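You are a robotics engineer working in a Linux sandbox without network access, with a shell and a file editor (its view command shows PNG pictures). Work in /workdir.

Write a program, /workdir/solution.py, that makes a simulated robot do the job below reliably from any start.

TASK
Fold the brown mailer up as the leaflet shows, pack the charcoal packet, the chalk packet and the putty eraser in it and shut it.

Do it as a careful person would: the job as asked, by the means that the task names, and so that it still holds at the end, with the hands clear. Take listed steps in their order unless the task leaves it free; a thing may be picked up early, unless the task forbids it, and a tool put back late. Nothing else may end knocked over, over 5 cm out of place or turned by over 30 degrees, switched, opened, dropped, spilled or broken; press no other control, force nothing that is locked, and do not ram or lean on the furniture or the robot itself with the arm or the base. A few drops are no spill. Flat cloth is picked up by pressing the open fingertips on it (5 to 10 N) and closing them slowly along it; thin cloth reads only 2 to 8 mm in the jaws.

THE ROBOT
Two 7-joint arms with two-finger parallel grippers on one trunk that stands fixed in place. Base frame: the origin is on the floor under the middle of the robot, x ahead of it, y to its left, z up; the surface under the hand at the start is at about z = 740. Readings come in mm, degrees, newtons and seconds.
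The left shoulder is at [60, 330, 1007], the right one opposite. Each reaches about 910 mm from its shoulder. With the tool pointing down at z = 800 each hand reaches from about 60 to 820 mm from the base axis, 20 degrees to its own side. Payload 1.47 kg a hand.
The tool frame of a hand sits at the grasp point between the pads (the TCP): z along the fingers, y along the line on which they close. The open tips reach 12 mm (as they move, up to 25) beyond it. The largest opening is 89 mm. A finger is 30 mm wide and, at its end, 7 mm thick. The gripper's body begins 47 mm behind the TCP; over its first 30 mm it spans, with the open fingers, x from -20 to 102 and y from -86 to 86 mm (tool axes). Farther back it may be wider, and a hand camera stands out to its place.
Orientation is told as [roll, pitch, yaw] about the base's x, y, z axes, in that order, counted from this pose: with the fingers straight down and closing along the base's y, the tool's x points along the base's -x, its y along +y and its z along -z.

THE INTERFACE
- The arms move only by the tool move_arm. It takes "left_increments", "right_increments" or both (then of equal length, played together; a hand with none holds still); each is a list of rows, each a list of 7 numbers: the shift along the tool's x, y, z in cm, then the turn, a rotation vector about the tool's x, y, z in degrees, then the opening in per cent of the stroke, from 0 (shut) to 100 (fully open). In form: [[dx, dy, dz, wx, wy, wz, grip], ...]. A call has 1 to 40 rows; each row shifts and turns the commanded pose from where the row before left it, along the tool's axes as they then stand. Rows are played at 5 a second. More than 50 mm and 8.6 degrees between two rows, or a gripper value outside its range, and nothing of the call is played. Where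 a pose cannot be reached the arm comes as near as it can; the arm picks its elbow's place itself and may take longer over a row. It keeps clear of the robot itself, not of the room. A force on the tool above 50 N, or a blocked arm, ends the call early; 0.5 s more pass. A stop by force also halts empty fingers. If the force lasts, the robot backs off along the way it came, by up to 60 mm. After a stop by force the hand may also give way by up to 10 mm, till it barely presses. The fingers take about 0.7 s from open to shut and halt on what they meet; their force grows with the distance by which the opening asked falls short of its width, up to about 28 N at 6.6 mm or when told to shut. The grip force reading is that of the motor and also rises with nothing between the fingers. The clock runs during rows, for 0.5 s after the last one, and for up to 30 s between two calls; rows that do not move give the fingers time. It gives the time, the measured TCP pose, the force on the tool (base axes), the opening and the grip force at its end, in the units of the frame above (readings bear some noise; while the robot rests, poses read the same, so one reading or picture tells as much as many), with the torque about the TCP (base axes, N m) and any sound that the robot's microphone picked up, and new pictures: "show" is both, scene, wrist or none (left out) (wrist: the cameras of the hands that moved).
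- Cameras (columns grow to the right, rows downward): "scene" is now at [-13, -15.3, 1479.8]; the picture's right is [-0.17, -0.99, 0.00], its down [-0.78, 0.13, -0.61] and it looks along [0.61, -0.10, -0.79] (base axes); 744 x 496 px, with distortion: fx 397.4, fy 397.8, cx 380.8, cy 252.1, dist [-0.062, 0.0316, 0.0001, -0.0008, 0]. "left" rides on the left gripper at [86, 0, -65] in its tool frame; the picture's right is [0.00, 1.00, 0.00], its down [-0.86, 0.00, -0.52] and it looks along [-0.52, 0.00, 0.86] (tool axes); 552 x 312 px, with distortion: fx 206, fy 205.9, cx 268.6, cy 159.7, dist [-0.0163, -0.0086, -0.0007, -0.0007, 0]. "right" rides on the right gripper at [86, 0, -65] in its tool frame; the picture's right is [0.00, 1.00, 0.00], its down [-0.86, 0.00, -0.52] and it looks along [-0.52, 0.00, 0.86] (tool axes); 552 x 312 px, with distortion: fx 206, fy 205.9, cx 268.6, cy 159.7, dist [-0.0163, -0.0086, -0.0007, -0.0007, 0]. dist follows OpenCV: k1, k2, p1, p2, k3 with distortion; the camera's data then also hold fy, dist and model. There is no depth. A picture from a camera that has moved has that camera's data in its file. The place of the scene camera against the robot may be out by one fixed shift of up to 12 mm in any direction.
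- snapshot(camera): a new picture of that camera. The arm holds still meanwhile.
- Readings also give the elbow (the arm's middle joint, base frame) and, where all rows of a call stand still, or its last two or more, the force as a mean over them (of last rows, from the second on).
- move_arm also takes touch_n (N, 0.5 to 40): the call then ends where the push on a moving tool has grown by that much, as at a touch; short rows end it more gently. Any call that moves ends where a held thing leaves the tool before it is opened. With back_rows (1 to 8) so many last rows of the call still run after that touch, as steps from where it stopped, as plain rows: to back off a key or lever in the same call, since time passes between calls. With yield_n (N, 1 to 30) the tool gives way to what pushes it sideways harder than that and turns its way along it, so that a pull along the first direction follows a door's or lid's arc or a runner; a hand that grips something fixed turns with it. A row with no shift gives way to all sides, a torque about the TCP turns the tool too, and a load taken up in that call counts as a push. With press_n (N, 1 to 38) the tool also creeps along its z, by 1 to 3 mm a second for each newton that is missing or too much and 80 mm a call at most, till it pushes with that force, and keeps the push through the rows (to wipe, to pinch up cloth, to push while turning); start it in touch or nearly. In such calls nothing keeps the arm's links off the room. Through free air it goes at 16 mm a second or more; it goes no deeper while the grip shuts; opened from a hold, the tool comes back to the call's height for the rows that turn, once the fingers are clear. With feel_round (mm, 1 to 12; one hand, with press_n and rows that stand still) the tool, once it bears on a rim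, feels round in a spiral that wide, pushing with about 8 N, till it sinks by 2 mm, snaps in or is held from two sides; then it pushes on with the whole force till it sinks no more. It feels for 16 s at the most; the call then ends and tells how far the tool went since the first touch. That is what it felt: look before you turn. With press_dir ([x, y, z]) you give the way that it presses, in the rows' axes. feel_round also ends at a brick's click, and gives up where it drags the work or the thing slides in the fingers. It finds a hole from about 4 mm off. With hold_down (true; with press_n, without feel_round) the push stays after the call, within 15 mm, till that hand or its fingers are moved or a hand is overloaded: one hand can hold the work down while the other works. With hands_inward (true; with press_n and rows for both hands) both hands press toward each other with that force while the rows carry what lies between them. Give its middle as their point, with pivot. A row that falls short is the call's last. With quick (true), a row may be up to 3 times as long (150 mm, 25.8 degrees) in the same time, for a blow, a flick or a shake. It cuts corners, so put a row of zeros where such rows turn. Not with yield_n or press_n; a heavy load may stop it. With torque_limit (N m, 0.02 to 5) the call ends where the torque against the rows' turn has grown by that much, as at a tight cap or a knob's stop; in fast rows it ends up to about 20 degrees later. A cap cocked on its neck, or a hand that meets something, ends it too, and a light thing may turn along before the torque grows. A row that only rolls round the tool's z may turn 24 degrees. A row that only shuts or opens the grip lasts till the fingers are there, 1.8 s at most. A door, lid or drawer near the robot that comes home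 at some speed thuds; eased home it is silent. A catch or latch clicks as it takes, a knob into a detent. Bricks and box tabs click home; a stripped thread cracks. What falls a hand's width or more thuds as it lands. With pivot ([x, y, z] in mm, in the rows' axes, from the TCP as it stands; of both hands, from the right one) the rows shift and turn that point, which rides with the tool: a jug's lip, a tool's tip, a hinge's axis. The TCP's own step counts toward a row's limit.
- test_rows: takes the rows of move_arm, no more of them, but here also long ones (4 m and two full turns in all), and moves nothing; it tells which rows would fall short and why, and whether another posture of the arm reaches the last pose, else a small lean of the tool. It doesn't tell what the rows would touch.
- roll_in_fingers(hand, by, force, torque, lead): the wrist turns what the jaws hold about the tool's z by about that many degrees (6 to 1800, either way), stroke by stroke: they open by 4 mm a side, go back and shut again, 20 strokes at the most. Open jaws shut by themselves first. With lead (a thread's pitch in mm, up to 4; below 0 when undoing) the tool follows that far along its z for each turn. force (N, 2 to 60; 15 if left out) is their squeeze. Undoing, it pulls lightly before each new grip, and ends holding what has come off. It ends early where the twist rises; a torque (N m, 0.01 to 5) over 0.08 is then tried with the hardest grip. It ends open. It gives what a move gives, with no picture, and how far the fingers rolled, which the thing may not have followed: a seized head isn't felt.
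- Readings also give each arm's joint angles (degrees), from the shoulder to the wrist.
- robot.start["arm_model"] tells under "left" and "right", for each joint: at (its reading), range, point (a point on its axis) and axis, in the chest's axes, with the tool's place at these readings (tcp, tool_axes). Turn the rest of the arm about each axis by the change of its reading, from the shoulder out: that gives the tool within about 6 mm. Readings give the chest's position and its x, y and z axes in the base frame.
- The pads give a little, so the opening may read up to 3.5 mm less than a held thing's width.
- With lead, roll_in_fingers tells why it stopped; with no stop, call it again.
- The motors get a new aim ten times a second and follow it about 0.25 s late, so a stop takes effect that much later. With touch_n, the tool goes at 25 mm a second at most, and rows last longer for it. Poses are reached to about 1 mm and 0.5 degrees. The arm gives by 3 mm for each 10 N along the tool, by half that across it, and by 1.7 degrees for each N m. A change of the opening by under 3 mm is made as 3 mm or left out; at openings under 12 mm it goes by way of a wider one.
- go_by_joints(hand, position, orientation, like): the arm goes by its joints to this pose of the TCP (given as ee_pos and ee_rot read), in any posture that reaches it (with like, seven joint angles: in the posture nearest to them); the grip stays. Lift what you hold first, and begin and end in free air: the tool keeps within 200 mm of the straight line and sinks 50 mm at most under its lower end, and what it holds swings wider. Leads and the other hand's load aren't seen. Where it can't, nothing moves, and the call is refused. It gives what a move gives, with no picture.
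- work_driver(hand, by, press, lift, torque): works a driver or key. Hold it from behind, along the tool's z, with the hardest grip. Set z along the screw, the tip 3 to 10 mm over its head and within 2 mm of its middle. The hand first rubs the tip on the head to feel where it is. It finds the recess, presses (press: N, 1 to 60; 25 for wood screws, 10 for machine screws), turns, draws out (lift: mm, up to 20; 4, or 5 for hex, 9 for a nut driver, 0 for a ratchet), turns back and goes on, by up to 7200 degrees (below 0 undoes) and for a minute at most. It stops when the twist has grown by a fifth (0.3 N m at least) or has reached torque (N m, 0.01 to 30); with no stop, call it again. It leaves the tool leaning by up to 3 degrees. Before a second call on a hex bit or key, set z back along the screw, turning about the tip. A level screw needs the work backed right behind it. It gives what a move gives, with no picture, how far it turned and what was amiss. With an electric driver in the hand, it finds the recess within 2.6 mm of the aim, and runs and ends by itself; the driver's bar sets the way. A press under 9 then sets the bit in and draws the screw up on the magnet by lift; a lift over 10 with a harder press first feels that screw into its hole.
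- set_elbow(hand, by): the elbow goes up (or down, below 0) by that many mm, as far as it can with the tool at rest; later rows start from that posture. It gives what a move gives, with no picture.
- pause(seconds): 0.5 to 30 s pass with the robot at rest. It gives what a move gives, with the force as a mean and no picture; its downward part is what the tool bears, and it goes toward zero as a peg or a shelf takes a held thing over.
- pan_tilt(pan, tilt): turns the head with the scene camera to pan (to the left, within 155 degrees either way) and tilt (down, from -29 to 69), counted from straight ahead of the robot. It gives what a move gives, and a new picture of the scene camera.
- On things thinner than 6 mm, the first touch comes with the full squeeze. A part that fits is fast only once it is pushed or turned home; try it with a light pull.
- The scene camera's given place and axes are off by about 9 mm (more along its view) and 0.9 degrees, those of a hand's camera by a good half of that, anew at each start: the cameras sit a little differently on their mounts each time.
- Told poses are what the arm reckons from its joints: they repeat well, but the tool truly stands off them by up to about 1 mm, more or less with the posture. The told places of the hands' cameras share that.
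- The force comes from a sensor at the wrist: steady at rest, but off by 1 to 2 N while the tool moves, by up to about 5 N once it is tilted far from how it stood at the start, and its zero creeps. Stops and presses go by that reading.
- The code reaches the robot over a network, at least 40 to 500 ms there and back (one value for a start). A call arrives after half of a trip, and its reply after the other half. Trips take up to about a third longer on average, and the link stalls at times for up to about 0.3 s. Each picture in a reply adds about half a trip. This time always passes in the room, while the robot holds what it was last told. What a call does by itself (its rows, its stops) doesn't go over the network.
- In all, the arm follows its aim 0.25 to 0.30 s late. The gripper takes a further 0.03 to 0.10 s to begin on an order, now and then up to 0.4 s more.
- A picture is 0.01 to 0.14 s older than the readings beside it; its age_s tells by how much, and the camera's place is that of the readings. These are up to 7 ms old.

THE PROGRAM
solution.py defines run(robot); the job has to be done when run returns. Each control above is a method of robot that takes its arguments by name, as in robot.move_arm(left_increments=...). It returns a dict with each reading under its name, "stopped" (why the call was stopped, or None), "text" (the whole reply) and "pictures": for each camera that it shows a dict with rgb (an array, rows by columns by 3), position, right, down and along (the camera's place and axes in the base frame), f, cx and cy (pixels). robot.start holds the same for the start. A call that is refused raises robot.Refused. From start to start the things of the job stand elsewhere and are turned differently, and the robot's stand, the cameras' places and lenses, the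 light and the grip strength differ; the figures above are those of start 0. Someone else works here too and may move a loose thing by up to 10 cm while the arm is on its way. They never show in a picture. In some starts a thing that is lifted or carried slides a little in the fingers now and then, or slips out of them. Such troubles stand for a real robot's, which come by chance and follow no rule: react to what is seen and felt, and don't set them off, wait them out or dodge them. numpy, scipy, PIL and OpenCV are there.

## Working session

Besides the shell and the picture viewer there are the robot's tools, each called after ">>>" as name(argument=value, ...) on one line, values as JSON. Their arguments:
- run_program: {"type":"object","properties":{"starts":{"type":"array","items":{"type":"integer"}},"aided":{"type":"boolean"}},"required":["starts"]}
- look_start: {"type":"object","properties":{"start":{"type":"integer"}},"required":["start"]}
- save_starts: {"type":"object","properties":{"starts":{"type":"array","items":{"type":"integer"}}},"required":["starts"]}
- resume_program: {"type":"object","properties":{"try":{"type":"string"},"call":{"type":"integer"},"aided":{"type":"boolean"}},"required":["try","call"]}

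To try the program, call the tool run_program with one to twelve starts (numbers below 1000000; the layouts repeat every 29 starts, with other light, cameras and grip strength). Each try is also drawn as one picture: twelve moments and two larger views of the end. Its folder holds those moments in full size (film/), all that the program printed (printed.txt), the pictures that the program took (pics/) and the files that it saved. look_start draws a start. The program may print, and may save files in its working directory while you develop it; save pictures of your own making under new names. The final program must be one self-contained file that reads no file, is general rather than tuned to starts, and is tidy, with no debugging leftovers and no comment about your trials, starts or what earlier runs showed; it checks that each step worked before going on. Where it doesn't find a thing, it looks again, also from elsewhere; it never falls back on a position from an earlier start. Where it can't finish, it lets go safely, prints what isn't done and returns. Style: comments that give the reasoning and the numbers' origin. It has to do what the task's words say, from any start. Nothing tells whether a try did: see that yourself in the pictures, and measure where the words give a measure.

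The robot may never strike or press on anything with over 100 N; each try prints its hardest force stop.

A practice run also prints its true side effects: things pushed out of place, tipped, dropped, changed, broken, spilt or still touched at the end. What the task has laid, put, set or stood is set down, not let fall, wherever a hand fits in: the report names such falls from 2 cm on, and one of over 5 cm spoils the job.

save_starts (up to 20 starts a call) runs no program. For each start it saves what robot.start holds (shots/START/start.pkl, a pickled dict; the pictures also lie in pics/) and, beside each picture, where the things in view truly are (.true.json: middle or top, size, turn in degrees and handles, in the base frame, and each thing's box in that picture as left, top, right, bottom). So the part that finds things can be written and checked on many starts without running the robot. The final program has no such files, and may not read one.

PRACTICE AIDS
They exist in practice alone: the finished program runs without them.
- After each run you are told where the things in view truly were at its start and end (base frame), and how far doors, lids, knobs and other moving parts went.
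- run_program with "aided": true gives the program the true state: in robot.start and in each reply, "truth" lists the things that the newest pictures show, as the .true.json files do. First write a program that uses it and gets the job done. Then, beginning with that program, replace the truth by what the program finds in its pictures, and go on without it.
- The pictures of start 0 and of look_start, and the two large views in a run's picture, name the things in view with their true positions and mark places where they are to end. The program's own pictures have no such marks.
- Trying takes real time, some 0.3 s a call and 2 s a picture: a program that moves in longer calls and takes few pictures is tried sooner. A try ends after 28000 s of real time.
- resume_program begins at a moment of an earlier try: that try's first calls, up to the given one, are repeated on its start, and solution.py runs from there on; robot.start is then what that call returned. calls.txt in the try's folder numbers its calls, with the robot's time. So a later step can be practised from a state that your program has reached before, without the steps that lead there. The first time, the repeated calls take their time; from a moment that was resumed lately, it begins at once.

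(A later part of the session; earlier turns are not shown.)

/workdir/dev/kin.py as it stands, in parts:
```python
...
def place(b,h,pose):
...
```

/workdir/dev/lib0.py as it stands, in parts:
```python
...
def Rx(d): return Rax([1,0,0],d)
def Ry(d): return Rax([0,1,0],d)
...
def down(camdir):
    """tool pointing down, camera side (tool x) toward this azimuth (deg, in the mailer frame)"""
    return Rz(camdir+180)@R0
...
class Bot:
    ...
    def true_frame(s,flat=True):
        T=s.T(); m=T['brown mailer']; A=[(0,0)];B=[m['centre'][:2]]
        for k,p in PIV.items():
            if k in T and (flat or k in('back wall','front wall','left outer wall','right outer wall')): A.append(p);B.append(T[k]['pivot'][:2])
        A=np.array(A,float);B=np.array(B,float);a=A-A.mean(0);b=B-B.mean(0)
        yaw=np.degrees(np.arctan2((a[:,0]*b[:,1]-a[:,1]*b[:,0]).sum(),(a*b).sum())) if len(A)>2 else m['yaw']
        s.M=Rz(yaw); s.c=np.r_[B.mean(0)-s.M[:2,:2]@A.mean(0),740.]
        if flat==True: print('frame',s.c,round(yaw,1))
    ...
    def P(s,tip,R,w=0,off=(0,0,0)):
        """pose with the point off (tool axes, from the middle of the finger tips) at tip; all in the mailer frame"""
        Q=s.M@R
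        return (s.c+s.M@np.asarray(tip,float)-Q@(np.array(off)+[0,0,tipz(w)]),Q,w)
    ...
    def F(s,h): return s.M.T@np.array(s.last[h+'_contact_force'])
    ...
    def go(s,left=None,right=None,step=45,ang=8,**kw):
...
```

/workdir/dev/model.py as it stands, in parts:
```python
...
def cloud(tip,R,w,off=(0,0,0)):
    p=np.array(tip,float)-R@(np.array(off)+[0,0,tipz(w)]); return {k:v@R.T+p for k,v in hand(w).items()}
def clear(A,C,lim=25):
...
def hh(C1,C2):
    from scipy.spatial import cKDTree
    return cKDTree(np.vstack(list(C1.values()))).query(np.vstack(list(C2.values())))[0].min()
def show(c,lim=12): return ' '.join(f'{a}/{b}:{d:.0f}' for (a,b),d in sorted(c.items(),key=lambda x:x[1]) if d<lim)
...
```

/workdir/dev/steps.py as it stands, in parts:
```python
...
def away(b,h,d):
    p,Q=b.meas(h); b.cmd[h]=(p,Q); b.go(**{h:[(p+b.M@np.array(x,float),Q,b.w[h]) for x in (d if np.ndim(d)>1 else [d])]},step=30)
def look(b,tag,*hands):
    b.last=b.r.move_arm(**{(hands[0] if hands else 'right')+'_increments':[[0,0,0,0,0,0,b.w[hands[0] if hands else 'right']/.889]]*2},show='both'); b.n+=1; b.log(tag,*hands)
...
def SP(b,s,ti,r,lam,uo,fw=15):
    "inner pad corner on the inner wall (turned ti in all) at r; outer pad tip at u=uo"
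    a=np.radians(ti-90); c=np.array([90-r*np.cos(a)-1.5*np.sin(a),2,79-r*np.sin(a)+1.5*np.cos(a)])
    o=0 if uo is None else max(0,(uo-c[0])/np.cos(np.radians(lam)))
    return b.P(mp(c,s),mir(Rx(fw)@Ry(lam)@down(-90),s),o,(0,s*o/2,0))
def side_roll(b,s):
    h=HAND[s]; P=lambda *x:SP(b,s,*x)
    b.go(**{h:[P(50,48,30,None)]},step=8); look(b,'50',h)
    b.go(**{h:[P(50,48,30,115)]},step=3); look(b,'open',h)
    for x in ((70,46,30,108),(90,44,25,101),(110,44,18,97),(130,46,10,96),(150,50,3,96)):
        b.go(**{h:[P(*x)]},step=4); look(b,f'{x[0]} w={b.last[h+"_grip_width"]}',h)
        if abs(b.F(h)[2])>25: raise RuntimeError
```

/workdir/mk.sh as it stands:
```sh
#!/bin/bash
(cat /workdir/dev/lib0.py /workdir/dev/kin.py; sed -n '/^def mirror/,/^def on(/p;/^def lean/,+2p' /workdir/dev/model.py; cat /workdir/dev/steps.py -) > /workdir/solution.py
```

>>> resume_program(try="036_start27", call=116, aided=true)

```text
start 27: the program ran to its end; ended at 389 s after 31 calls; force stops 0; side effects: mailer left front ear is still touched; mailer left back ear is still touched; mailer right side is still touched; mailer right inner is still touched; picture: runs/038_start27/film.png
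truly, at the start (base frame, mm): brown mailer middle [489.0, 147.0, 741.0], turned -90.0 degrees; charcoal packet middle [591.0, -275.0, 757.0], turned -101.0 degrees; brown mailer inside top [493.0, 147.0, 743.0], turned -90.0 degrees; chalk packet middle [507.0, -254.0, 757.0], turned -104.0 degrees; putty eraser middle [428.0, -234.0, 757.0], turned -107.0 degrees; brown mailer back wall middle [577.0, 147.0, 741.0], turned to -0.0 degrees (shut 90.0, open 0.0); brown mailer left back ear middle [575.0, 260.0, 741.0], turned to 0.0 degrees (shut 90.0, open 0.0); brown mailer left outer wall middle [489.0, 277.0, 741.0], turned to -0.0 degrees (shut 90.0, open 0.0); brown mailer lid middle [663.0, 147.0, 741.0], turned to -0.0 degrees (shut 90.0, open 0.0); brown mailer left lid wing middle [662.0, 256.0, 741.0], turned to 0.0 degrees (shut 90.0, open 0.0); brown mailer left wall top middle [489.0, 317.0, 741.0], turned to 0.0 degrees (shut 90.0, open 0.0); brown mailer front wall middle [401.0, 147.0, 741.0], turned to -0.0 degrees (shut 90.0, open 0.0); brown mailer right back ear middle [575.0, 35.0, 741.0], turned to 0.0 degrees (shut 90.0, open 0.0); brown mailer left front ear middle [402.0, 260.0, 741.0], turned to -0.0 degrees (shut 90.0, open 0.0); brown mailer right outer wall middle [488.0, 17.0, 741.0], turned to -0.0 degrees (shut 90.0, open 0.0); brown mailer left inner wall middle [489.0, 356.0, 741.0], turned to 0.0 degrees (shut 90.0, open 0.0)
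truly, at the end (base frame, mm): brown mailer middle [471.0, 148.0, 741.0], turned -87.0 degrees; charcoal packet middle [591.0, -275.0, 757.0], turned -101.0 degrees; brown mailer inside top [475.0, 148.0, 743.0], turned -87.0 degrees; chalk packet middle [507.0, -254.0, 757.0], turned -104.0 degrees; putty eraser middle [428.0, -234.0, 757.0], turned -107.0 degrees; brown mailer right inner wall middle [475.0, 61.0, 782.0], turned to 119.4 degrees (shut 90.0, open 0.0); brown mailer right outer wall middle [475.0, 55.0, 778.0], turned to 90.3 degrees (shut 90.0, open 0.0); brown mailer right front ear middle [447.0, 57.0, 776.0], turned to 90.0 degrees (shut 90.0, open 0.0); brown mailer left front ear middle [438.0, 236.0, 776.0], turned to 91.2 degrees (shut 90.0, open 0.0); brown mailer right wall top middle [475.0, 59.0, 816.0], turned to 60.3 degrees (shut 90.0, open 0.0); brown mailer left back ear middle [496.0, 239.0, 777.0], turned to 91.2 degrees (shut 90.0, open 0.0); brown mailer left outer wall middle [464.0, 278.0, 742.0], turned to 0.5 degrees (shut 90.0, open 0.0); brown mailer left wall top middle [462.0, 318.0, 742.0], turned to 0.3 degrees (shut 90.0, open 0.0); brown mailer right lid wing middle [531.0, 42.0, 863.0], turned to 0.1 degrees (shut 90.0, open 0.0); brown mailer front wall middle [420.0, 146.0, 778.0], turned to 91.2 degrees (shut 90.0, open 0.0); brown mailer back wall middle [523.0, 151.0, 778.0], turned to 88.1 degrees (shut 90.0, open 0.0)
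truly, parts that move: brown mailer back wall turns from 90 (shut) to 0 (open) degrees: -0 at the start, -0 to 88.1 on the way, 88.1 at the end; brown mailer left back ear turns from 90 (shut) to 0 (open) degrees: 0 at the start, 0 to 91.7 on the way, 91.2 at the end; brown mailer left outer wall turns from 90 (shut) to 0 (open) degrees: -0 at the start, -0 to 0.5 on the way, 0.5 at the end; brown mailer lid turns from 90 (shut) to 0 (open) degrees: -0 at the start, -0 to 0.7 on the way, 0.7 at the end; brown mailer left lid wing turns from 90 (shut) to 0 (open) degrees: 0 at the start, 0 to 0.1 on the way, 0.1 at the end; brown mailer left wall top turns from 90 (shut) to 0 (open) degrees: 0 at the start, 0 to 0.3 on the way, 0.3 at the end; brown mailer front wall turns from 90 (shut) to 0 (open) degrees: -0 at the start, -0 to 91.3 on the way, 91.2 at the end; brown mailer right back ear turns from 90 (shut) to 0 (open) degrees: 0 at the start, 0 to 90 on the way, 89.9 at the end
[1] start r:[475.   70.5 858.6] F[-0.2 -0.8  0.7] l:[469.2 237.5 753.8] F[0.7 1.3 5.5] F=86 LO=0 RO=85 LBe=90 RBe=88 LFe=91 RFe=89 RT=7 RI=35 [470. 148. 741.]
[3] 50 r:[ 53.8   2.2 110.9] F[ 1.  -0.   1.1] LO=0 RO=90 Lid=1 LBe=90 RBe=90 LFe=91 RFe=90 RT=11 RI=46 [ 0.1 -0.4  1. ]
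[5] open r:[84.4  6.9 94. ] F[ 1.  -0.7  0.8] F=86 LO=0 RO=90 LBe=90 RBe=90 LFe=90 RFe=90 RT=11 RI=46 [ 0.1 -0.4  1. ]
[7] 70 w=70.8 r:[76.9  6.1 79.7] F[ 1.2 -0.1  1.4] F=86 LO=0 RO=90 LBe=90 RBe=90 LFe=90 RFe=90 RT=14 RI=62 [ 0.1 -0.4  1. ]
[9] 90 w=61.2 r:[72.8  5.3 68.3] F[ 0.6 -0.7  1.7] F=86 LO=0 RO=90 LBe=90 RBe=90 LFe=90 RFe=90 RT=13 RI=83 [ 0.1 -0.4  1. ]
[11] 110 w=51.3 r:[71.7  4.1 58. ] F[ 0.2 -0.2  1.6] F=86 LO=0 RO=90 LBe=90 RBe=90 LFe=90 RFe=90 RT=11 RI=102 [ 0.1 -0.4  1. ]
[13] 130 w=43.7 r:[74.   2.6 47. ] F[ 0.8 -0.3  0.5] F=87 LO=0 RO=90 LBe=90 RBe=89 LFe=90 RFe=89 RT=10 RI=122 [ 0.1 -0.4  2. ]
[15] 150 w=32.9 r:[78.4  2.8 37.3] F[ 0.6 -0.1  3.4] F=87 LO=0 RO=90 LBe=91 RBe=90 LFe=91 RFe=90 RT=11 RI=137 [ 0.1 -0.4  1. ]
[17] down l:[-89.    2.4  12.7] F[-3.6 -4.7 16.1] B=82 F=87 LO=0 RO=90 LBe=92 LFe=92 RFe=90 RT=11 RI=137 [ 0.1 -0.4  1. ]
[19] down l:[-89.3   2.4   8.7] F[-3.2 -2.8 15.6] B=87 F=91 LO=0 RO=90 LBe=91 LFe=91 RFe=90 RT=10 RI=140 [ 0.1 -0.4  1. ]
[21] down l:[-88.9   2.4   8.2] F[-4.  -5.4 22.7] B=88 F=91 LO=0 RO=90 LBe=91 LFe=91 RFe=90 RT=10 RI=140 [ 0.1 -0.4  1. ]
[23] 160 w=29.2 r:[80.9  1.4 31.9] F[ 0.9 -1.4  7.1] B=88 F=91 LO=0 RO=90 LBe=91 LFe=91 RFe=90 RT=19 RI=137 [ 0.1 -0.4  1. ]
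[25] 168 w=21.6 r:[84.8  1.4 28.3] F[ 2.8 -1.2  9.5] B=88 F=91 LO=0 RO=90 LBe=91 LFe=91 RFe=90 RT=37 RI=130 [0.1 0.6 1. ]
[27] 174 w=16.3 r:[87.4  1.7 25.9] F[ 2.9 -1.4  9.6] B=88 F=91 LO=0 RO=90 LBe=91 LFe=91 RFe=90 RT=48 RI=125 [0.1 0.6 1. ]
[29] 180 w=9.9 r:[90.3  1.9 23.6] F[ 1.8 -0.5  6.8] B=88 F=91 LO=0 RO=90 LBe=91 LFe=91 RFe=90 RT=59 RI=121 [0.1 0.6 1. ]
[31] 184 w=9.2 r:[90.5  1.9 23.4] F[0.  0.2 5.1] B=88 F=91 LO=0 RO=90 LBe=91 LFe=91 RFe=90 RT=60 RI=119 [0.1 0.6 1. ]
```

```bash
cd /workdir
tail -1 runs/038_start27/calls.txt; ./mk.sh <<'E'
def run(robot):
    b=Bot(robot); b.w=dict(left=0,right=0); look(b,'start','right','left'); b.true_frame(False)
    h='right'; R=Rx(15)@down(-90); P=lambda w,o:b.P([90,2,w],R,o)
    b.go(right=P(23,15),step=2); look(b,f'{b.last["right_grip_width"]}',h)
    for w in (19,16,13,10,7,4,1):
        b.go(right=P(w,15),step=2); look(b,f'{b.last["right_grip_width"]}',h)
        if b.F(h)[2]>25: break
    b.go(right=P(w,0),step=2); look(b,f'{b.last["right_grip_width"]}',h)
    b.go(right=P(w+3,30),step=2); look(b,f'{b.last["right_grip_width"]}',h)
    b.go(right=P(w+20,30),step=4); look(b,f'{b.last["right_grip_width"]}',h)
E
```

```text
147 388.3 s move_arm
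```

>>> resume_program(try="038_start27", call=147, aided=true)

```text
start 27: the program ran to its end; ended at 420 s after 23 calls; force stops 0; side effects: mailer left front ear is still touched; mailer left back ear is still touched; mailer right inner is still touched; picture: runs/039_start27/film.png
truly, at the start (base frame, mm): brown mailer middle [489.0, 147.0, 741.0], turned -90.0 degrees; charcoal packet middle [591.0, -275.0, 757.0], turned -101.0 degrees; brown mailer inside top [493.0, 147.0, 743.0], turned -90.0 degrees; chalk packet middle [507.0, -254.0, 757.0], turned -104.0 degrees; putty eraser middle [428.0, -234.0, 757.0], turned -107.0 degrees; brown mailer back wall middle [577.0, 147.0, 741.0], turned to -0.0 degrees (shut 90.0, open 0.0); brown mailer left back ear middle [575.0, 260.0, 741.0], turned to 0.0 degrees (shut 90.0, open 0.0); brown mailer left outer wall middle [489.0, 277.0, 741.0], turned to -0.0 degrees (shut 90.0, open 0.0); brown mailer lid middle [663.0, 147.0, 741.0], turned to -0.0 degrees (shut 90.0, open 0.0); brown mailer left lid wing middle [662.0, 256.0, 741.0], turned to 0.0 degrees (shut 90.0, open 0.0); brown mailer left wall top middle [489.0, 317.0, 741.0], turned to 0.0 degrees (shut 90.0, open 0.0); brown mailer front wall middle [401.0, 147.0, 741.0], turned to -0.0 degrees (shut 90.0, open 0.0); brown mailer right back ear middle [575.0, 35.0, 741.0], turned to 0.0 degrees (shut 90.0, open 0.0); brown mailer left front ear middle [402.0, 260.0, 741.0], turned to -0.0 degrees (shut 90.0, open 0.0); brown mailer right outer wall middle [488.0, 17.0, 741.0], turned to -0.0 degrees (shut 90.0, open 0.0); brown mailer left inner wall middle [489.0, 356.0, 741.0], turned to 0.0 degrees (shut 90.0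, open 0.0)
truly, at the end (base frame, mm): brown mailer middle [471.0, 148.0, 741.0], turned -87.0 degrees; charcoal packet middle [591.0, -275.0, 757.0], turned -101.0 degrees; brown mailer inside top [475.0, 148.0, 743.0], turned -87.0 degrees; chalk packet middle [507.0, -254.0, 757.0], turned -104.0 degrees; putty eraser middle [428.0, -234.0, 757.0], turned -107.0 degrees; brown mailer right outer wall middle [475.0, 55.0, 778.0], turned to 89.7 degrees (shut 90.0, open 0.0); brown mailer right inner wall middle [475.0, 67.0, 783.0], turned to 108.6 degrees (shut 90.0, open 0.0); brown mailer right front ear middle [447.0, 57.0, 776.0], turned to 89.5 degrees (shut 90.0, open 0.0); brown mailer left front ear middle [439.0, 236.0, 776.0], turned to 91.3 degrees (shut 90.0, open 0.0); brown mailer left back ear middle [496.0, 239.0, 777.0], turned to 91.2 degrees (shut 90.0, open 0.0); brown mailer right back ear middle [504.0, 59.0, 777.0], turned to 89.5 degrees (shut 90.0, open 0.0); brown mailer right wall top middle [475.0, 58.0, 816.0], turned to 61.9 degrees (shut 90.0, open 0.0); brown mailer left outer wall middle [465.0, 278.0, 742.0], turned to 0.5 degrees (shut 90.0, open 0.0); brown mailer left wall top middle [463.0, 318.0, 742.0], turned to 0.3 degrees (shut 90.0, open 0.0); brown mailer right lid wing middle [527.0, 42.0, 863.0], turned to 0.1 degrees (shut 90.0, open 0.0); brown mailer front wall middle [420.0, 146.0, 778.0], turned to 91.2 degrees (shut 90.0, open 0.0)
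truly, parts that move: brown mailer back wall turns from 90 (shut) to 0 (open) degrees: -0 at the start, -0 to 89.6 on the way, 89.6 at the end; brown mailer left back ear turns from 90 (shut) to 0 (open) degrees: 0 at the start, 0 to 91.7 on the way, 91.2 at the end; brown mailer left outer wall turns from 90 (shut) to 0 (open) degrees: -0 at the start, -0 to 0.5 on the way, 0.5 at the end; brown mailer lid turns from 90 (shut) to 0 (open) degrees: -0 at the start, -0 to 0.7 on the way, 0.7 at the end; brown mailer left lid wing turns from 90 (shut) to 0 (open) degrees: 0 at the start, 0 to 0.1 on the way, 0.1 at the end; brown mailer left wall top turns from 90 (shut) to 0 (open) degrees: 0 at the start, 0 to 0.3 on the way, 0.3 at the end; brown mailer front wall turns from 90 (shut) to 0 (open) degrees: -0 at the start, -0 to 91.3 on the way, 91.2 at the end; brown mailer right back ear turns from 90 (shut) to 0 (open) degrees: 0 at the start, 0 to 90.2 on the way, 89.5 at the end
[1] start r:[476.4  57.6 763.4] F[0.2 0.1 5.3] l:[469.2 237.  747.9] F[-4.4  3.5 21.3] F=91 LO=0 RO=90 LBe=91 RBe=90 LFe=91 RFe=90 RT=60 RI=119 [471. 148. 741.]
[3] 14.7 r:[90.6  1.1 19.2] F[-0.8  0.1  0.4] F=91 LO=0 RO=90 LBe=91 RBe=90 LFe=91 RFe=90 RT=56 RI=120 [0.1 0.4 1. ]
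[5] 14.7 r:[90.   1.6 17.3] F[-1.6  0.2  3.4] F=91 LO=0 RO=90 LBe=91 RBe=90 LFe=91 RFe=90 RT=55 RI=121 [0.1 0.4 1. ]
[7] 14.7 r:[89.7  1.5 17. ] F[ 0.2 -1.1  8.7] F=91 LO=0 RO=90 LBe=91 RBe=90 LFe=91 RFe=90 RT=56 RI=120 [0.1 0.4 1. ]
[9] 14.7 r:[89.2  1.5 16.6] F[ 2.2 -1.5 12.1] F=91 LO=0 RO=90 LBe=91 RBe=90 LFe=91 RFe=90 RT=58 RI=118 [0.1 0.4 1. ]
[11] 14.7 r:[88.7  1.5 15.7] F[ 2.2 -1.6 15.2] B=88 F=91 LO=0 RO=90 LBe=91 RBe=90 LFe=91 RFe=90 RT=65 RI=110 [0.1 0.4 1. ]
[13] 14.7 r:[88.3  1.5 15.3] F[ 4.7 -2.9 19.6] B=89 F=91 LO=0 RO=90 LBe=91 RBe=90 LFe=91 RFe=90 RT=67 RI=108 [0.1 0.4 1. ]
[15] 14.7 r:[88.1  1.6 15. ] F[ 5.7 -3.5 24.7] B=89 F=91 LO=0 RO=90 LBe=91 RBe=90 LFe=91 RFe=90 RT=69 RI=106 [0.1 0.4 1. ]
OFF right 14.0 1.4
[17] 15.2 r:[87.8  1.6 14.7] F[ 8.7 -5.1 30.6] B=89 F=91 LO=0 RO=90 LBe=91 RBe=90 LFe=91 RFe=90 RT=70 RI=104 [0.1 0.4 1. ]
OFF right 14.6 1.3
[19] 11.5 r:[89.5  1.4 14.8] F[ 9.6 -5.4 32.6] B=90 F=91 LO=0 RO=90 LBe=91 RBe=90 LFe=91 RFe=90 RT=70 RI=108 [0.1 0.4 1. ]
[21] 29.7 r:[87.6  1.9 14.9] F[ 7.1 -3.7 26. ] B=90 F=91 LO=0 RO=90 LBe=91 RBe=90 LFe=91 RFe=90 RT=70 RI=108 [0.1 0.4 1. ]
[23] 29.7 r:[91.1  2.1 18.8] F[-0.5  0.1  0.5] F=91 LO=0 RO=90 LBe=91 RBe=90 LFe=91 RFe=90 RT=62 RI=108 [0.1 0.4 1. ]
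```

```bash
cd /workdir
./mk.sh <<'E'
def run(robot):
    b=Bot(robot); b.w=dict(left=0,right=0); look(b,'start','right','left'); b.true_frame(False)
    h='right'; R=Rx(15)@down(-90); P=lambda w,o:b.P([90,2,w],R,o)
    b.go(right=P(23,16),step=2); b.go(right=P(23,10.2),step=2); look(b,f'{b.last["right_grip_width"]} {b.last["right_grip_force"]}',h)
    for w in (19,16,13,10,7,4,1):
        b.go(right=P(w,10.2),step=2); look(b,f'{b.last["right_grip_width"]} {b.last["right_grip_force"]}',h)
        if b.F(h)[2]>28: break
    b.go(right=P(w,0),step=2); look(b,f'{b.last["right_grip_width"]}',h)
    b.go(right=P(18,0),step=2); look(b,f'{b.last["right_grip_width"]}',h)
    b.go(right=P(18,30),step=2); look(b,f'{b.last["right_grip_width"]}',h)
E
```

```text
(no output)
```

>>> resume_program(try="038_start27", call=147, aided=true)

```text
start 27: the program ran to its end; ended at 420 s after 24 calls; force stops 0; side effects: mailer left front ear is still touched; mailer left back ear is still touched; mailer right roll is still touched; mailer right inner is still touched; picture: runs/040_start27/film.png
truly, at the start (base frame, mm): brown mailer middle [489.0, 147.0, 741.0], turned -90.0 degrees; charcoal packet middle [591.0, -275.0, 757.0], turned -101.0 degrees; brown mailer inside top [493.0, 147.0, 743.0], turned -90.0 degrees; chalk packet middle [507.0, -254.0, 757.0], turned -104.0 degrees; putty eraser middle [428.0, -234.0, 757.0], turned -107.0 degrees; brown mailer back wall middle [577.0, 147.0, 741.0], turned to -0.0 degrees (shut 90.0, open 0.0); brown mailer left back ear middle [575.0, 260.0, 741.0], turned to 0.0 degrees (shut 90.0, open 0.0); brown mailer left outer wall middle [489.0, 277.0, 741.0], turned to -0.0 degrees (shut 90.0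, open 0.0); brown mailer lid middle [663.0, 147.0, 741.0], turned to -0.0 degrees (shut 90.0, open 0.0); brown mailer left lid wing middle [662.0, 256.0, 741.0], turned to 0.0 degrees (shut 90.0, open 0.0); brown mailer left wall top middle [489.0, 317.0, 741.0], turned to 0.0 degrees (shut 90.0, open 0.0); brown mailer front wall middle [401.0, 147.0, 741.0], turned to -0.0 degrees (shut 90.0, open 0.0); brown mailer right back ear middle [575.0, 35.0, 741.0], turned to 0.0 degrees (shut 90.0, open 0.0); brown mailer left front ear middle [402.0, 260.0, 741.0], turned to -0.0 degrees (shut 90.0, open 0.0); brown mailer right outer wall middle [488.0, 17.0, 741.0], turned to -0.0 degrees (shut 90.0, open 0.0); brown mailer left inner wall middle [489.0, 356.0, 741.0], turned to 0.0 degrees (shut 90.0, open 0.0)
truly, at the end (base frame, mm): brown mailer middle [471.0, 148.0, 741.0], turned -88.0 degrees; charcoal packet middle [591.0, -275.0, 757.0], turned -101.0 degrees; brown mailer inside top [475.0, 148.0, 743.0], turned -88.0 degrees; chalk packet middle [507.0, -254.0, 757.0], turned -104.0 degrees; putty eraser middle [428.0, -234.0, 757.0], turned -107.0 degrees; brown mailer right outer wall middle [475.0, 54.0, 778.0], turned to 89.7 degrees (shut 90.0, open 0.0); brown mailer right inner wall middle [474.0, 67.0, 782.0], turned to 105.1 degrees (shut 90.0, open 0.0); brown mailer right front ear middle [447.0, 57.0, 776.0], turned to 89.5 degrees (shut 90.0, open 0.0); brown mailer left front ear middle [439.0, 236.0, 776.0], turned to 91.1 degrees (shut 90.0, open 0.0); brown mailer left back ear middle [495.0, 238.0, 777.0], turned to 91.0 degrees (shut 90.0, open 0.0); brown mailer right wall top middle [475.0, 58.0, 816.0], turned to 65.0 degrees (shut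 90.0, open 0.0); brown mailer left outer wall middle [465.0, 278.0, 742.0], turned to 0.5 degrees (shut 90.0, open 0.0); brown mailer left wall top middle [463.0, 318.0, 742.0], turned to 0.3 degrees (shut 90.0, open 0.0); brown mailer right lid wing middle [526.0, 41.0, 863.0], turned to 0.1 degrees (shut 90.0, open 0.0); brown mailer front wall middle [420.0, 146.0, 778.0], turned to 91.2 degrees (shut 90.0, open 0.0); brown mailer back wall middle [522.0, 150.0, 778.0], turned to 89.9 degrees (shut 90.0, open 0.0)
truly, parts that move: brown mailer back wall turns from 90 (shut) to 0 (open) degrees: -0 at the start, -0 to 89.9 on the way, 89.9 at the end; brown mailer left back ear turns from 90 (shut) to 0 (open) degrees: 0 at the start, 0 to 91.2 on the way, 91 at the end; brown mailer left outer wall turns from 90 (shut) to 0 (open) degrees: -0 at the start, -0 to 0.5 on the way, 0.5 at the end; brown mailer lid turns from 90 (shut) to 0 (open) degrees: -0 at the start, -0 to -0 on the way, -0 at the end; brown mailer left lid wing turns from 90 (shut) to 0 (open) degrees: 0 at the start, 0 to 0 on the way, 0 at the end; brown mailer left wall top turns from 90 (shut) to 0 (open) degrees: 0 at the start, 0 to 0.3 on the way, 0.3 at the end; brown mailer front wall turns from 90 (shut) to 0 (open) degrees: -0 at the start, -0 to 91.2 on the way, 91.2 at the end; brown mailer right back ear turns from 90 (shut) to 0 (open) degrees: 0 at the start, 0 to 89.5 on the way, 89.5 at the end
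[1] start r:[476.4  57.6 763.4] F[0.1 0.  5.4] l:[469.2 237.  747.9] F[-4.5  3.6 21.1] B=88 F=91 LO=0 RO=90 LBe=91 LFe=91 RFe=90 RT=60 RI=119 [471. 148. 741.]
[4] 10.3 1.6 r:[90.4  1.4 19.5] F[-2.2 -0.1 -0.6] B=88 F=91 LO=0 RO=90 LBe=91 LFe=91 RFe=90 RT=58 RI=121 [0.2 0.4 2. ]
[6] 10.3 1.7 r:[90.4  2.2 17.6] F[-0.  -0.6  3.7] B=88 F=91 LO=0 RO=90 LBe=91 LFe=91 RFe=90 RT=58 RI=120 [0.2 0.4 1. ]
[8] 10.3 1.9 r:[90.3  2.2 17.2] F[ 1.9 -2.   7.6] B=88 F=91 LO=0 RO=90 LBe=91 LFe=91 RFe=90 RT=59 RI=120 [0.2 0.4 1. ]
[10] 10.3 2.1 r:[90.3  2.3 16.7] F[ 2.7 -2.9 12.8] B=89 F=91 LO=0 RO=90 LBe=91 LFe=91 RFe=90 RT=59 RI=119 [0.2 0.4 1. ]
[12] 10.8 2.3 r:[90.2  2.3 16.2] F[ 4.5 -2.9 18. ] B=89 F=91 LO=0 RO=90 LBe=91 LFe=91 RFe=90 RT=62 RI=116 [0.2 0.4 1. ]
[14] 10.8 2.6 r:[90.1  2.5 15.6] F[ 5.6 -3.4 21.3] B=89 F=91 LO=0 RO=90 LBe=91 LFe=91 RFe=90 RT=68 RI=111 [0.2 0.4 1. ]
[16] 11.3 3.2 r:[89.9  2.4 15.4] F[ 8.  -4.6 25.8] F=91 LO=0 RO=90 LBe=91 RBe=90 LFe=91 RFe=90 RT=69 RI=109 [0.2 0.4 1. ]
OFF right 14.3 0.7
[18] 11.3 4.1 r:[89.7  2.4 15.1] F[10.8 -6.2 31.8] B=90 F=91 LO=0 RO=90 RBe=90 LFe=91 RFe=90 RT=70 RI=108 [0.2 0.4 1. ]
OFF right 14.7 0.9
[20] 10.3 r:[90.9  2.4 15. ] F[11.5 -6.9 32.5] B=90 F=91 LO=0 RO=90 RBe=90 LFe=91 RFe=90 RT=70 RI=110 [0.2 0.4 1. ]
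[22] 9.2 r:[91.1  2.1 15. ] F[-1.7  1.6  2.3] F=91 LO=0 RO=90 LBe=91 RBe=90 LFe=91 RFe=90 RT=70 RI=110 [0.2 0.4 1. ]
[24] 30.4 r:[90.8  2.9 16.9] F[0.3 2.  5. ] B=90 F=91 LO=0 RO=90 LBe=91 LFe=91 RFe=90 RT=65 RI=105 [0.2 0.4 1. ]
```

```bash
cd /workdir
./mk.sh <<'E'
def run(robot):
    b=Bot(robot); b.w=dict(left=0,right=10.2); look(b,'start','right','left'); b.true_frame(False)
    b.go(left=(*b.cmd['left'],20)); look(b,'left open','right','left')
    p,Q=b.cmd['left']; b.go(left=(p+[0,0,25],Q,20)); look(b,'left up','right','left')
    h='right'
    for i in range(4):
        p,Q=b.cmd[h]; d=b.M@np.array([-.5,.3,-1])*2.5; b.go(right=(p+d,Q,10.2),step=1); look(b,f'{b.last["right_grip_width"]} {b.last["right_grip_force"]}',h)
        if np.linalg.norm(b.F(h))>44: break
E
```

```text
(no output)
```

>>> resume_program(try="040_start27", call=165, aided=true)

```text
start 27: the program ran to its end; ended at 423 s after 9 calls; force stops 0; side effects: mailer left front ear is still touched; mailer left back ear is still touched; mailer right side is still touched; mailer right roll is still touched; picture: runs/041_start27/film.png
truly, at the start (base frame, mm): brown mailer middle [489.0, 147.0, 741.0], turned -90.0 degrees; charcoal packet middle [591.0, -275.0, 757.0], turned -101.0 degrees; brown mailer inside top [493.0, 147.0, 743.0], turned -90.0 degrees; chalk packet middle [507.0, -254.0, 757.0], turned -104.0 degrees; putty eraser middle [428.0, -234.0, 757.0], turned -107.0 degrees; brown mailer back wall middle [577.0, 147.0, 741.0], turned to -0.0 degrees (shut 90.0, open 0.0); brown mailer left back ear middle [575.0, 260.0, 741.0], turned to 0.0 degrees (shut 90.0, open 0.0); brown mailer left outer wall middle [489.0, 277.0, 741.0],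 turned to -0.0 degrees (shut 90.0, open 0.0); brown mailer lid middle [663.0, 147.0, 741.0], turned to -0.0 degrees (shut 90.0, open 0.0); brown mailer left lid wing middle [662.0, 256.0, 741.0], turned to 0.0 degrees (shut 90.0, open 0.0); brown mailer left wall top middle [489.0, 317.0, 741.0], turned to 0.0 degrees (shut 90.0, open 0.0); brown mailer front wall middle [401.0, 147.0, 741.0], turned to -0.0 degrees (shut 90.0, open 0.0); brown mailer right back ear middle [575.0, 35.0, 741.0], turned to 0.0 degrees (shut 90.0, open 0.0); brown mailer left front ear middle [402.0, 260.0, 741.0], turned to -0.0 degrees (shut 90.0, open 0.0); brown mailer right outer wall middle [488.0, 17.0, 741.0], turned to -0.0 degrees (shut 90.0, open 0.0); brown mailer left inner wall middle [489.0, 356.0, 741.0], turned to 0.0 degrees (shut 90.0, open 0.0)
truly, at the end (base frame, mm): brown mailer middle [471.0, 151.0, 741.0], turned -87.0 degrees; charcoal packet middle [591.0, -275.0, 757.0], turned -101.0 degrees; brown mailer inside top [475.0, 151.0, 743.0], turned -87.0 degrees; chalk packet middle [507.0, -254.0, 757.0], turned -104.0 degrees; putty eraser middle [428.0, -234.0, 757.0], turned -107.0 degrees; brown mailer right inner wall middle [476.0, 65.0, 781.0], turned to 107.7 degrees (shut 90.0, open 0.0); brown mailer right outer wall middle [476.0, 58.0, 778.0], turned to 89.8 degrees (shut 90.0, open 0.0); brown mailer right front ear middle [448.0, 59.0, 776.0], turned to 89.5 degrees (shut 90.0, open 0.0); brown mailer left front ear middle [438.0, 241.0, 776.0], turned to 83.7 degrees (shut 90.0, open 0.0); brown mailer right back ear middle [509.0, 63.0, 779.0], turned to 89.5 degrees (shut 90.0, open 0.0); brown mailer right wall top middle [476.0, 61.0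, 816.0], turned to 70.3 degrees (shut 90.0, open 0.0); brown mailer left back ear middle [498.0, 245.0, 779.0], turned to 83.8 degrees (shut 90.0, open 0.0); brown mailer left outer wall middle [464.0, 281.0, 742.0], turned to 0.0 degrees (shut 90.0, open 0.0); brown mailer left wall top middle [461.0, 320.0, 742.0], turned to 0.3 degrees (shut 90.0, open 0.0); brown mailer front wall middle [420.0, 148.0, 778.0], turned to 91.1 degrees (shut 90.0, open 0.0); brown mailer left lid wing middle [529.0, 263.0, 863.0], turned to 0.1 degrees (shut 90.0, open 0.0)
truly, parts that move: brown mailer back wall turns from 90 (shut) to 0 (open) degrees: -0 at the start, -0 to 89.7 on the way, 89.7 at the end; brown mailer left back ear turns from 90 (shut) to 0 (open) degrees: 0 at the start, 0 to 91.2 on the way, 83.8 at the end; brown mailer left outer wall turns from 90 (shut) to 0 (open) degrees: -0 at the start, -0 to 0.5 on the way, 0 at the end; brown mailer lid turns from 90 (shut) to 0 (open) degrees: -0 at the start, -0 to -0 on the way, -0 at the end; brown mailer left lid wing turns from 90 (shut) to 0 (open) degrees: 0 at the start, 0 to 0.1 on the way, 0.1 at the end; brown mailer left wall top turns from 90 (shut) to 0 (open) degrees: 0 at the start, 0 to 0.3 on the way, 0.3 at the end; brown mailer front wall turns from 90 (shut) to 0 (open) degrees: -0 at the start, -0 to 91.2 on the way, 91.1 at the end; brown mailer right back ear turns from 90 (shut) to 0 (open) degrees: 0 at the start, 0 to 89.5 on the way, 89.5 at the end
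[1] start r:[477.4  58.5 755.1] F[ -6.  -11.5  32.1] l:[469.5 236.8 746.4] F[-0.5  2.8 13.3] B=90 F=91 LO=0 RO=90 RBe=90 LFe=91 RFe=90 RT=70 RI=108 [471. 148. 741.]
[3] left open r:[89.6  2.9 15. ] F[10.5 -5.9 31.5] l:[-88.3   1.9   5.2] F[-3.  -1.8 15.4] B=90 F=91 RO=90 RBe=90 LFe=92 RFe=90 RT=70 RI=108 [0.  0.2 1. ]
[5] left up r:[89.3  3.1 14.9] F[10.  -5.5 31.4] l:[-89.    0.7  25.7] F[-0.5  0.   0.1] F=91 RO=90 LBe=81 RBe=90 LFe=81 RFe=90 RT=70 RI=108 [0.  0.2 1. ]
[7] 11.3 4.6 r:[88.4  3.2 15.1] F[12.9 -6.5 36.1] F=91 RO=90 LBe=81 RBe=90 LFe=81 RFe=90 RT=70 RI=108 [-1.   0.2  1. ]
[9] 11.5 4.3 r:[86.6  4.  14.4] F[14.7 -7.1 41.2] F=91 RO=90 LBe=84 RBe=90 LFe=84 RFe=90 RT=70 RI=108 [-3.   0.3  1. ]
```

```bash
cd /workdir
./mk.sh <<'E'
def run(robot):
    b=Bot(robot); b.w=dict(left=0,right=33); look(b,'start','right','left'); b.true_frame(False)
    b.go(right=[SP(b,1,*x) for x in ((160,54,0,96),(168,57,0,95),(174,58,0,95))],step=3)
    h='right'; R=Rx(15)@down(-90); P=lambda w,o:b.P([90,2,w],R,o)
    b.go(right=P(21,10.2),step=2); look(b,f'{b.last["right_grip_width"]} {b.last["right_grip_force"]}',h)
    for w in (16,12,8,5,2):
        b.go(right=P(w,10.2),step=2); look(b,f'{b.last["right_grip_width"]} {b.last["right_grip_force"]}',h)
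        if b.F(h)[2]>28: break
    p,Q=b.cmd['left']
    for d in (4,6,8,10,12):
        b.go(left=(p-[0,0,d],Q,0),step=2); look(b,'down','left','right')
E
```

```text
(no output)
```

>>> resume_program(try="038_start27", call=131, aided=true)

```text
start 27: the program ran to its end; ended at 397 s after 25 calls; force stops 0; side effects: mailer left front ear is still touched; mailer left back ear is still touched; mailer right side is still touched; mailer right roll is still touched; picture: runs/042_start27/film.png
truly, at the start (base frame, mm): brown mailer middle [489.0, 147.0, 741.0], turned -90.0 degrees; charcoal packet middle [591.0, -275.0, 757.0], turned -101.0 degrees; brown mailer inside top [493.0, 147.0, 743.0], turned -90.0 degrees; chalk packet middle [507.0, -254.0, 757.0], turned -104.0 degrees; putty eraser middle [428.0, -234.0, 757.0], turned -107.0 degrees; brown mailer back wall middle [577.0, 147.0, 741.0], turned to -0.0 degrees (shut 90.0, open 0.0); brown mailer left back ear middle [575.0, 260.0, 741.0], turned to 0.0 degrees (shut 90.0, open 0.0); brown mailer left outer wall middle [489.0, 277.0, 741.0], turned to -0.0 degrees (shut 90.0, open 0.0); brown mailer lid middle [663.0, 147.0, 741.0], turned to -0.0 degrees (shut 90.0, open 0.0); brown mailer left lid wing middle [662.0, 256.0, 741.0], turned to 0.0 degrees (shut 90.0, open 0.0); brown mailer left wall top middle [489.0, 317.0, 741.0], turned to 0.0 degrees (shut 90.0, open 0.0); brown mailer front wall middle [401.0, 147.0, 741.0], turned to -0.0 degrees (shut 90.0, open 0.0); brown mailer right back ear middle [575.0, 35.0, 741.0], turned to 0.0 degrees (shut 90.0, open 0.0); brown mailer left front ear middle [402.0, 260.0, 741.0], turned to -0.0 degrees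 (shut 90.0, open 0.0); brown mailer right outer wall middle [488.0, 17.0, 741.0], turned to -0.0 degrees (shut 90.0, open 0.0); brown mailer left inner wall middle [489.0, 356.0, 741.0], turned to 0.0 degrees (shut 90.0, open 0.0)
truly, at the end (base frame, mm): brown mailer middle [470.0, 149.0, 741.0], turned -87.0 degrees; charcoal packet middle [591.0, -275.0, 757.0], turned -101.0 degrees; brown mailer inside top [474.0, 149.0, 743.0], turned -87.0 degrees; chalk packet middle [507.0, -254.0, 757.0], turned -104.0 degrees; putty eraser middle [428.0, -234.0, 757.0], turned -107.0 degrees; brown mailer right inner wall middle [475.0, 64.0, 781.0], turned to 108.2 degrees (shut 90.0, open 0.0); brown mailer right outer wall middle [476.0, 56.0, 778.0], turned to 90.2 degrees (shut 90.0, open 0.0); brown mailer right front ear middle [447.0, 58.0, 776.0], turned to 89.8 degrees (shut 90.0, open 0.0); brown mailer left front ear middle [438.0, 236.0, 776.0], turned to 92.2 degrees (shut 90.0, open 0.0); brown mailer right wall top middle [475.0, 60.0, 816.0], turned to 69.6 degrees (shut 90.0, open 0.0); brown mailer left outer wall middle [463.0, 279.0, 742.0], turned to 0.5 degrees (shut 90.0, open 0.0); brown mailer left wall top middle [461.0, 319.0, 742.0], turned to 0.3 degrees (shut 90.0, open 0.0); brown mailer front wall middle [420.0, 146.0, 778.0], turned to 91.1 degrees (shut 90.0, open 0.0); brown mailer back wall middle [523.0, 152.0, 778.0], turned to 88.5 degrees (shut 90.0, open 0.0); brown mailer right lid wing middle [531.0, 43.0, 863.0], turned to 0.1 degrees (shut 90.0, open 0.0); brown mailer left lid wing middle [519.0, 261.0, 863.0], turned to 0.1 degrees (shut 90.0, open 0.0)
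truly, parts that move: brown mailer back wall turns from 90 (shut) to 0 (open) degrees: -0 at the start, -0 to 88.5 on the way, 88.5 at the end; brown mailer left back ear turns from 90 (shut) to 0 (open) degrees: 0 at the start, 0 to 92.6 on the way, 92.3 at the end; brown mailer left outer wall turns from 90 (shut) to 0 (open) degrees: -0 at the start, -0 to 0.5 on the way, 0.5 at the end; brown mailer lid turns from 90 (shut) to 0 (open) degrees: -0 at the start, -0 to 0.7 on the way, 0.7 at the end; brown mailer left lid wing turns from 90 (shut) to 0 (open) degrees: 0 at the start, 0 to 0.1 on the way, 0.1 at the end; brown mailer left wall top turns from 90 (shut) to 0 (open) degrees: 0 at the start, 0 to 0.3 on the way, 0.3 at the end; brown mailer front wall turns from 90 (shut) to 0 (open) degrees: -0 at the start, -0 to 91.1 on the way, 91.1 at the end; brown mailer right back ear turns from 90 (shut) to 0 (open) degrees: 0 at the start, 0 to 90 on the way, 89.8 at the end
[1] start r:[476.8  69.8 777.4] F[ 0.  -0.6  3.3] l:[468.8 237.7 753. ] F[-0.1  1.7  4.5] F=87 LO=0 RO=90 LBe=91 RBe=90 LFe=91 RFe=90 RT=11 RI=137 [470. 148. 741.]
[4] 11.5 3.4 r:[90.2  1.6 21.2] F[0.1 0.7 4. ] B=82 F=87 LO=0 RO=90 LBe=91 RBe=90 LFe=91 RFe=90 RT=57 RI=120 [ 0.3 -0.4  1. ]
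[6] 10.8 2.6 r:[90.2  1.7 17.7] F[ 3.3 -1.7  8.7] B=82 F=87 LO=0 RO=90 LBe=91 RBe=90 LFe=91 RFe=90 RT=58 RI=120 [ 0.3 -0.4  1. ]
[8] 11.3 2.7 r:[89.8  1.5 16.7] F[ 5.4 -2.8 13.7] B=82 F=87 LO=0 RO=90 LBe=91 RBe=90 LFe=91 RFe=90 RT=64 RI=114 [ 0.3 -0.4  1. ]
   resume 2 stopped in row 2 (right hand): the held thing left the tool;
[11] 11.3 3.4 r:[88.9  2.2 15.7] F[ 7.2 -4.6 17.2] B=83 F=87 LO=0 RO=90 LBe=91 RBe=90 LFe=91 RFe=90 RT=70 RI=108 [-0.7 -0.3  2. ]
[13] 11.5 4.7 r:[88.7  2.3 15.6] F[ 8.9 -4.4 22.2] B=83 F=87 LO=0 RO=90 LBe=91 RBe=90 LFe=91 RFe=90 RT=70 RI=108 [-0.7 -0.3  2. ]
OFF right 13.7 0.4
[15] 12.0 5.6 r:[88.3  2.7 15.4] F[11.1 -5.7 27.9] B=83 F=87 LO=0 RO=90 LBe=91 RBe=90 LFe=91 RFe=90 RT=70 RI=108 [-0.7 -0.3  2. ]
[17] down l:[-88.8   1.8  12.3] F[-4.8 -4.8 11.9] r:[88.3  2.7 15.4] F[10.6 -5.  27.2] B=83 F=87 LO=0 RO=90 LBe=92 LFe=92 RFe=90 RT=70 RI=108 [-0.7 -0.3  1. ]
[19] down l:[-88.6   1.9  11.4] F[-5.2 -6.4 15.3] r:[88.3  2.7 15.4] F[10.3 -4.9 26.9] B=84 F=88 LO=0 RO=90 LBe=93 LFe=93 RFe=90 RT=70 RI=108 [-0.7 -0.3  1. ]
[21] down l:[-89.3   1.8   9.1] F[-4.5 -5.6 13.4] r:[88.2  2.8 15.3] F[10.3 -4.8 27. ] B=87 F=91 LO=0 RO=90 LBe=92 LFe=91 RFe=90 RT=70 RI=108 [-0.7 -0.3  1. ]
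[23] down l:[-89.1   1.8   8.9] F[-5.6 -6.4 20.2] r:[88.2  2.9 15.3] F[ 9.9 -4.4 26.6] B=87 F=91 LO=0 RO=90 LBe=92 LFe=92 RFe=90 RT=70 RI=108 [-0.7 -0.3  1. ]
[25] down l:[-88.9   2.    7.7] F[-6.2 -8.9 22.8] r:[88.2  2.9 15.3] F[ 9.8 -4.3 26.4] B=88 F=91 LO=0 RO=90 LBe=92 LFe=92 RFe=90 RT=70 RI=108 [-0.7 -0.3  1. ]
```

```bash
cd /workdir
cat > dev/t.py <<'E'
exec(open('/workdir/dev/model.py').read())
A=dict(F=85,B=85,RO=90,RT=60,RI=120,RBe=90,RFe=90,LBe=80,LFe=80)
Rr=cloud((90,-28,24),Rx(15)@down(-90),10); print(show(clear(A,Rr),15))
for a,f in((60,8),(55,10),(50,10)):
    C=cloud((90,20,85),Rx(f)@Ry(-a)@down(-90),0); print(a,show(clear(A,C),15),hh(C,Rr))
E
python3 dev/t.py; ./mk.sh <<'E'
def run(robot):
    b=Bot(robot); b.w=dict(left=0,right=10.2); look(b,'start','right','left'); b.true_frame(False)
    h='right'; R=Rx(15)@down(-90); P=lambda v,w,o:b.P([90,v,w],R,o)
    b.go(right=[P(2,24,17),P(-28,24,17),P(-28,24,10)],step=4); look(b,f'{b.last["right_grip_width"]} {b.last["right_grip_force"]}',h)
    b.go(left=(*b.cmd['left'],24)); away(b,'left',[(0,0,90),(-40,0,160)])
    L=Rx(8)@Ry(-58)@down(-90); Q=lambda t:b.P(t,L,0,(0,5,0))
    place(b,'left',Q([-20,20,150])); b.go(left=[Q([70,20,110]),Q([88,20,84])],step=20); look(b,'over','left','right')
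    for w in (78,74,70,66,62,58,54,50):
        b.go(left=Q([88,20,w]),step=2); look(b,'','left'); 
        if b.F('left')[2]>32: break
    b.go(right=P(-28,24,0)); look(b,f'{b.last["right_grip_width"]}','left','right')
    b.go(left=Q([88,20,100]),step=6); b.go(right=P(-28,24,30)); look(b,'open','right')
E
```

```text
pad-/RO:0 pad+/RI:1 link/F:1 link/RO:2 pad+/F:2 link/RI:3 pad+/RFe:3 pad-/RFe:4 link/RT:4 link/RFe:5 pad-/F:6 pad-/RI:6 rib-/RO:6 pad+/RO:7 rib+/RI:7 pad-/RT:8 rib+/F:9 rib+/RFe:9 rib-/RFe:10 pad+/RT:10 body/RT:11 rib-/RI:12 body/RI:12 rib+/RO:13 rib-/RT:13 body/F:14 rib-/F:14 body/RO:15
60 body/Lid:-1 pad+/RT:0 pad+/RI:1 body/Tuck:2 pad-/RT:4 pad-/RI:5 pad+/RO:6 pad+/RBe:8 pad-/RO:9 rib+/RI:9 rib+/RT:11 wrist/Lid:12 wrist/Tuck:12 pad-/RBe:12 body/LW:13 body/B:14 wrist/LW:15 13.859373500583095
55 body/Lid:-1 pad+/RT:1 pad+/RI:1 pad-/RT:4 body/Tuck:5 pad-/RI:5 pad+/RO:6 pad-/RO:8 pad+/RBe:9 rib+/RI:10 rib+/RT:11 pad-/RBe:13 8.22005918320949
50 body/Lid:-1 pad+/RT:1 pad+/RI:1 pad-/RT:4 body/Tuck:5 pad-/RI:5 pad+/RO:7 pad-/RO:8 pad+/RBe:9 rib+/RI:11 rib+/RT:11 pad-/RBe:13 6.344205723148309
```

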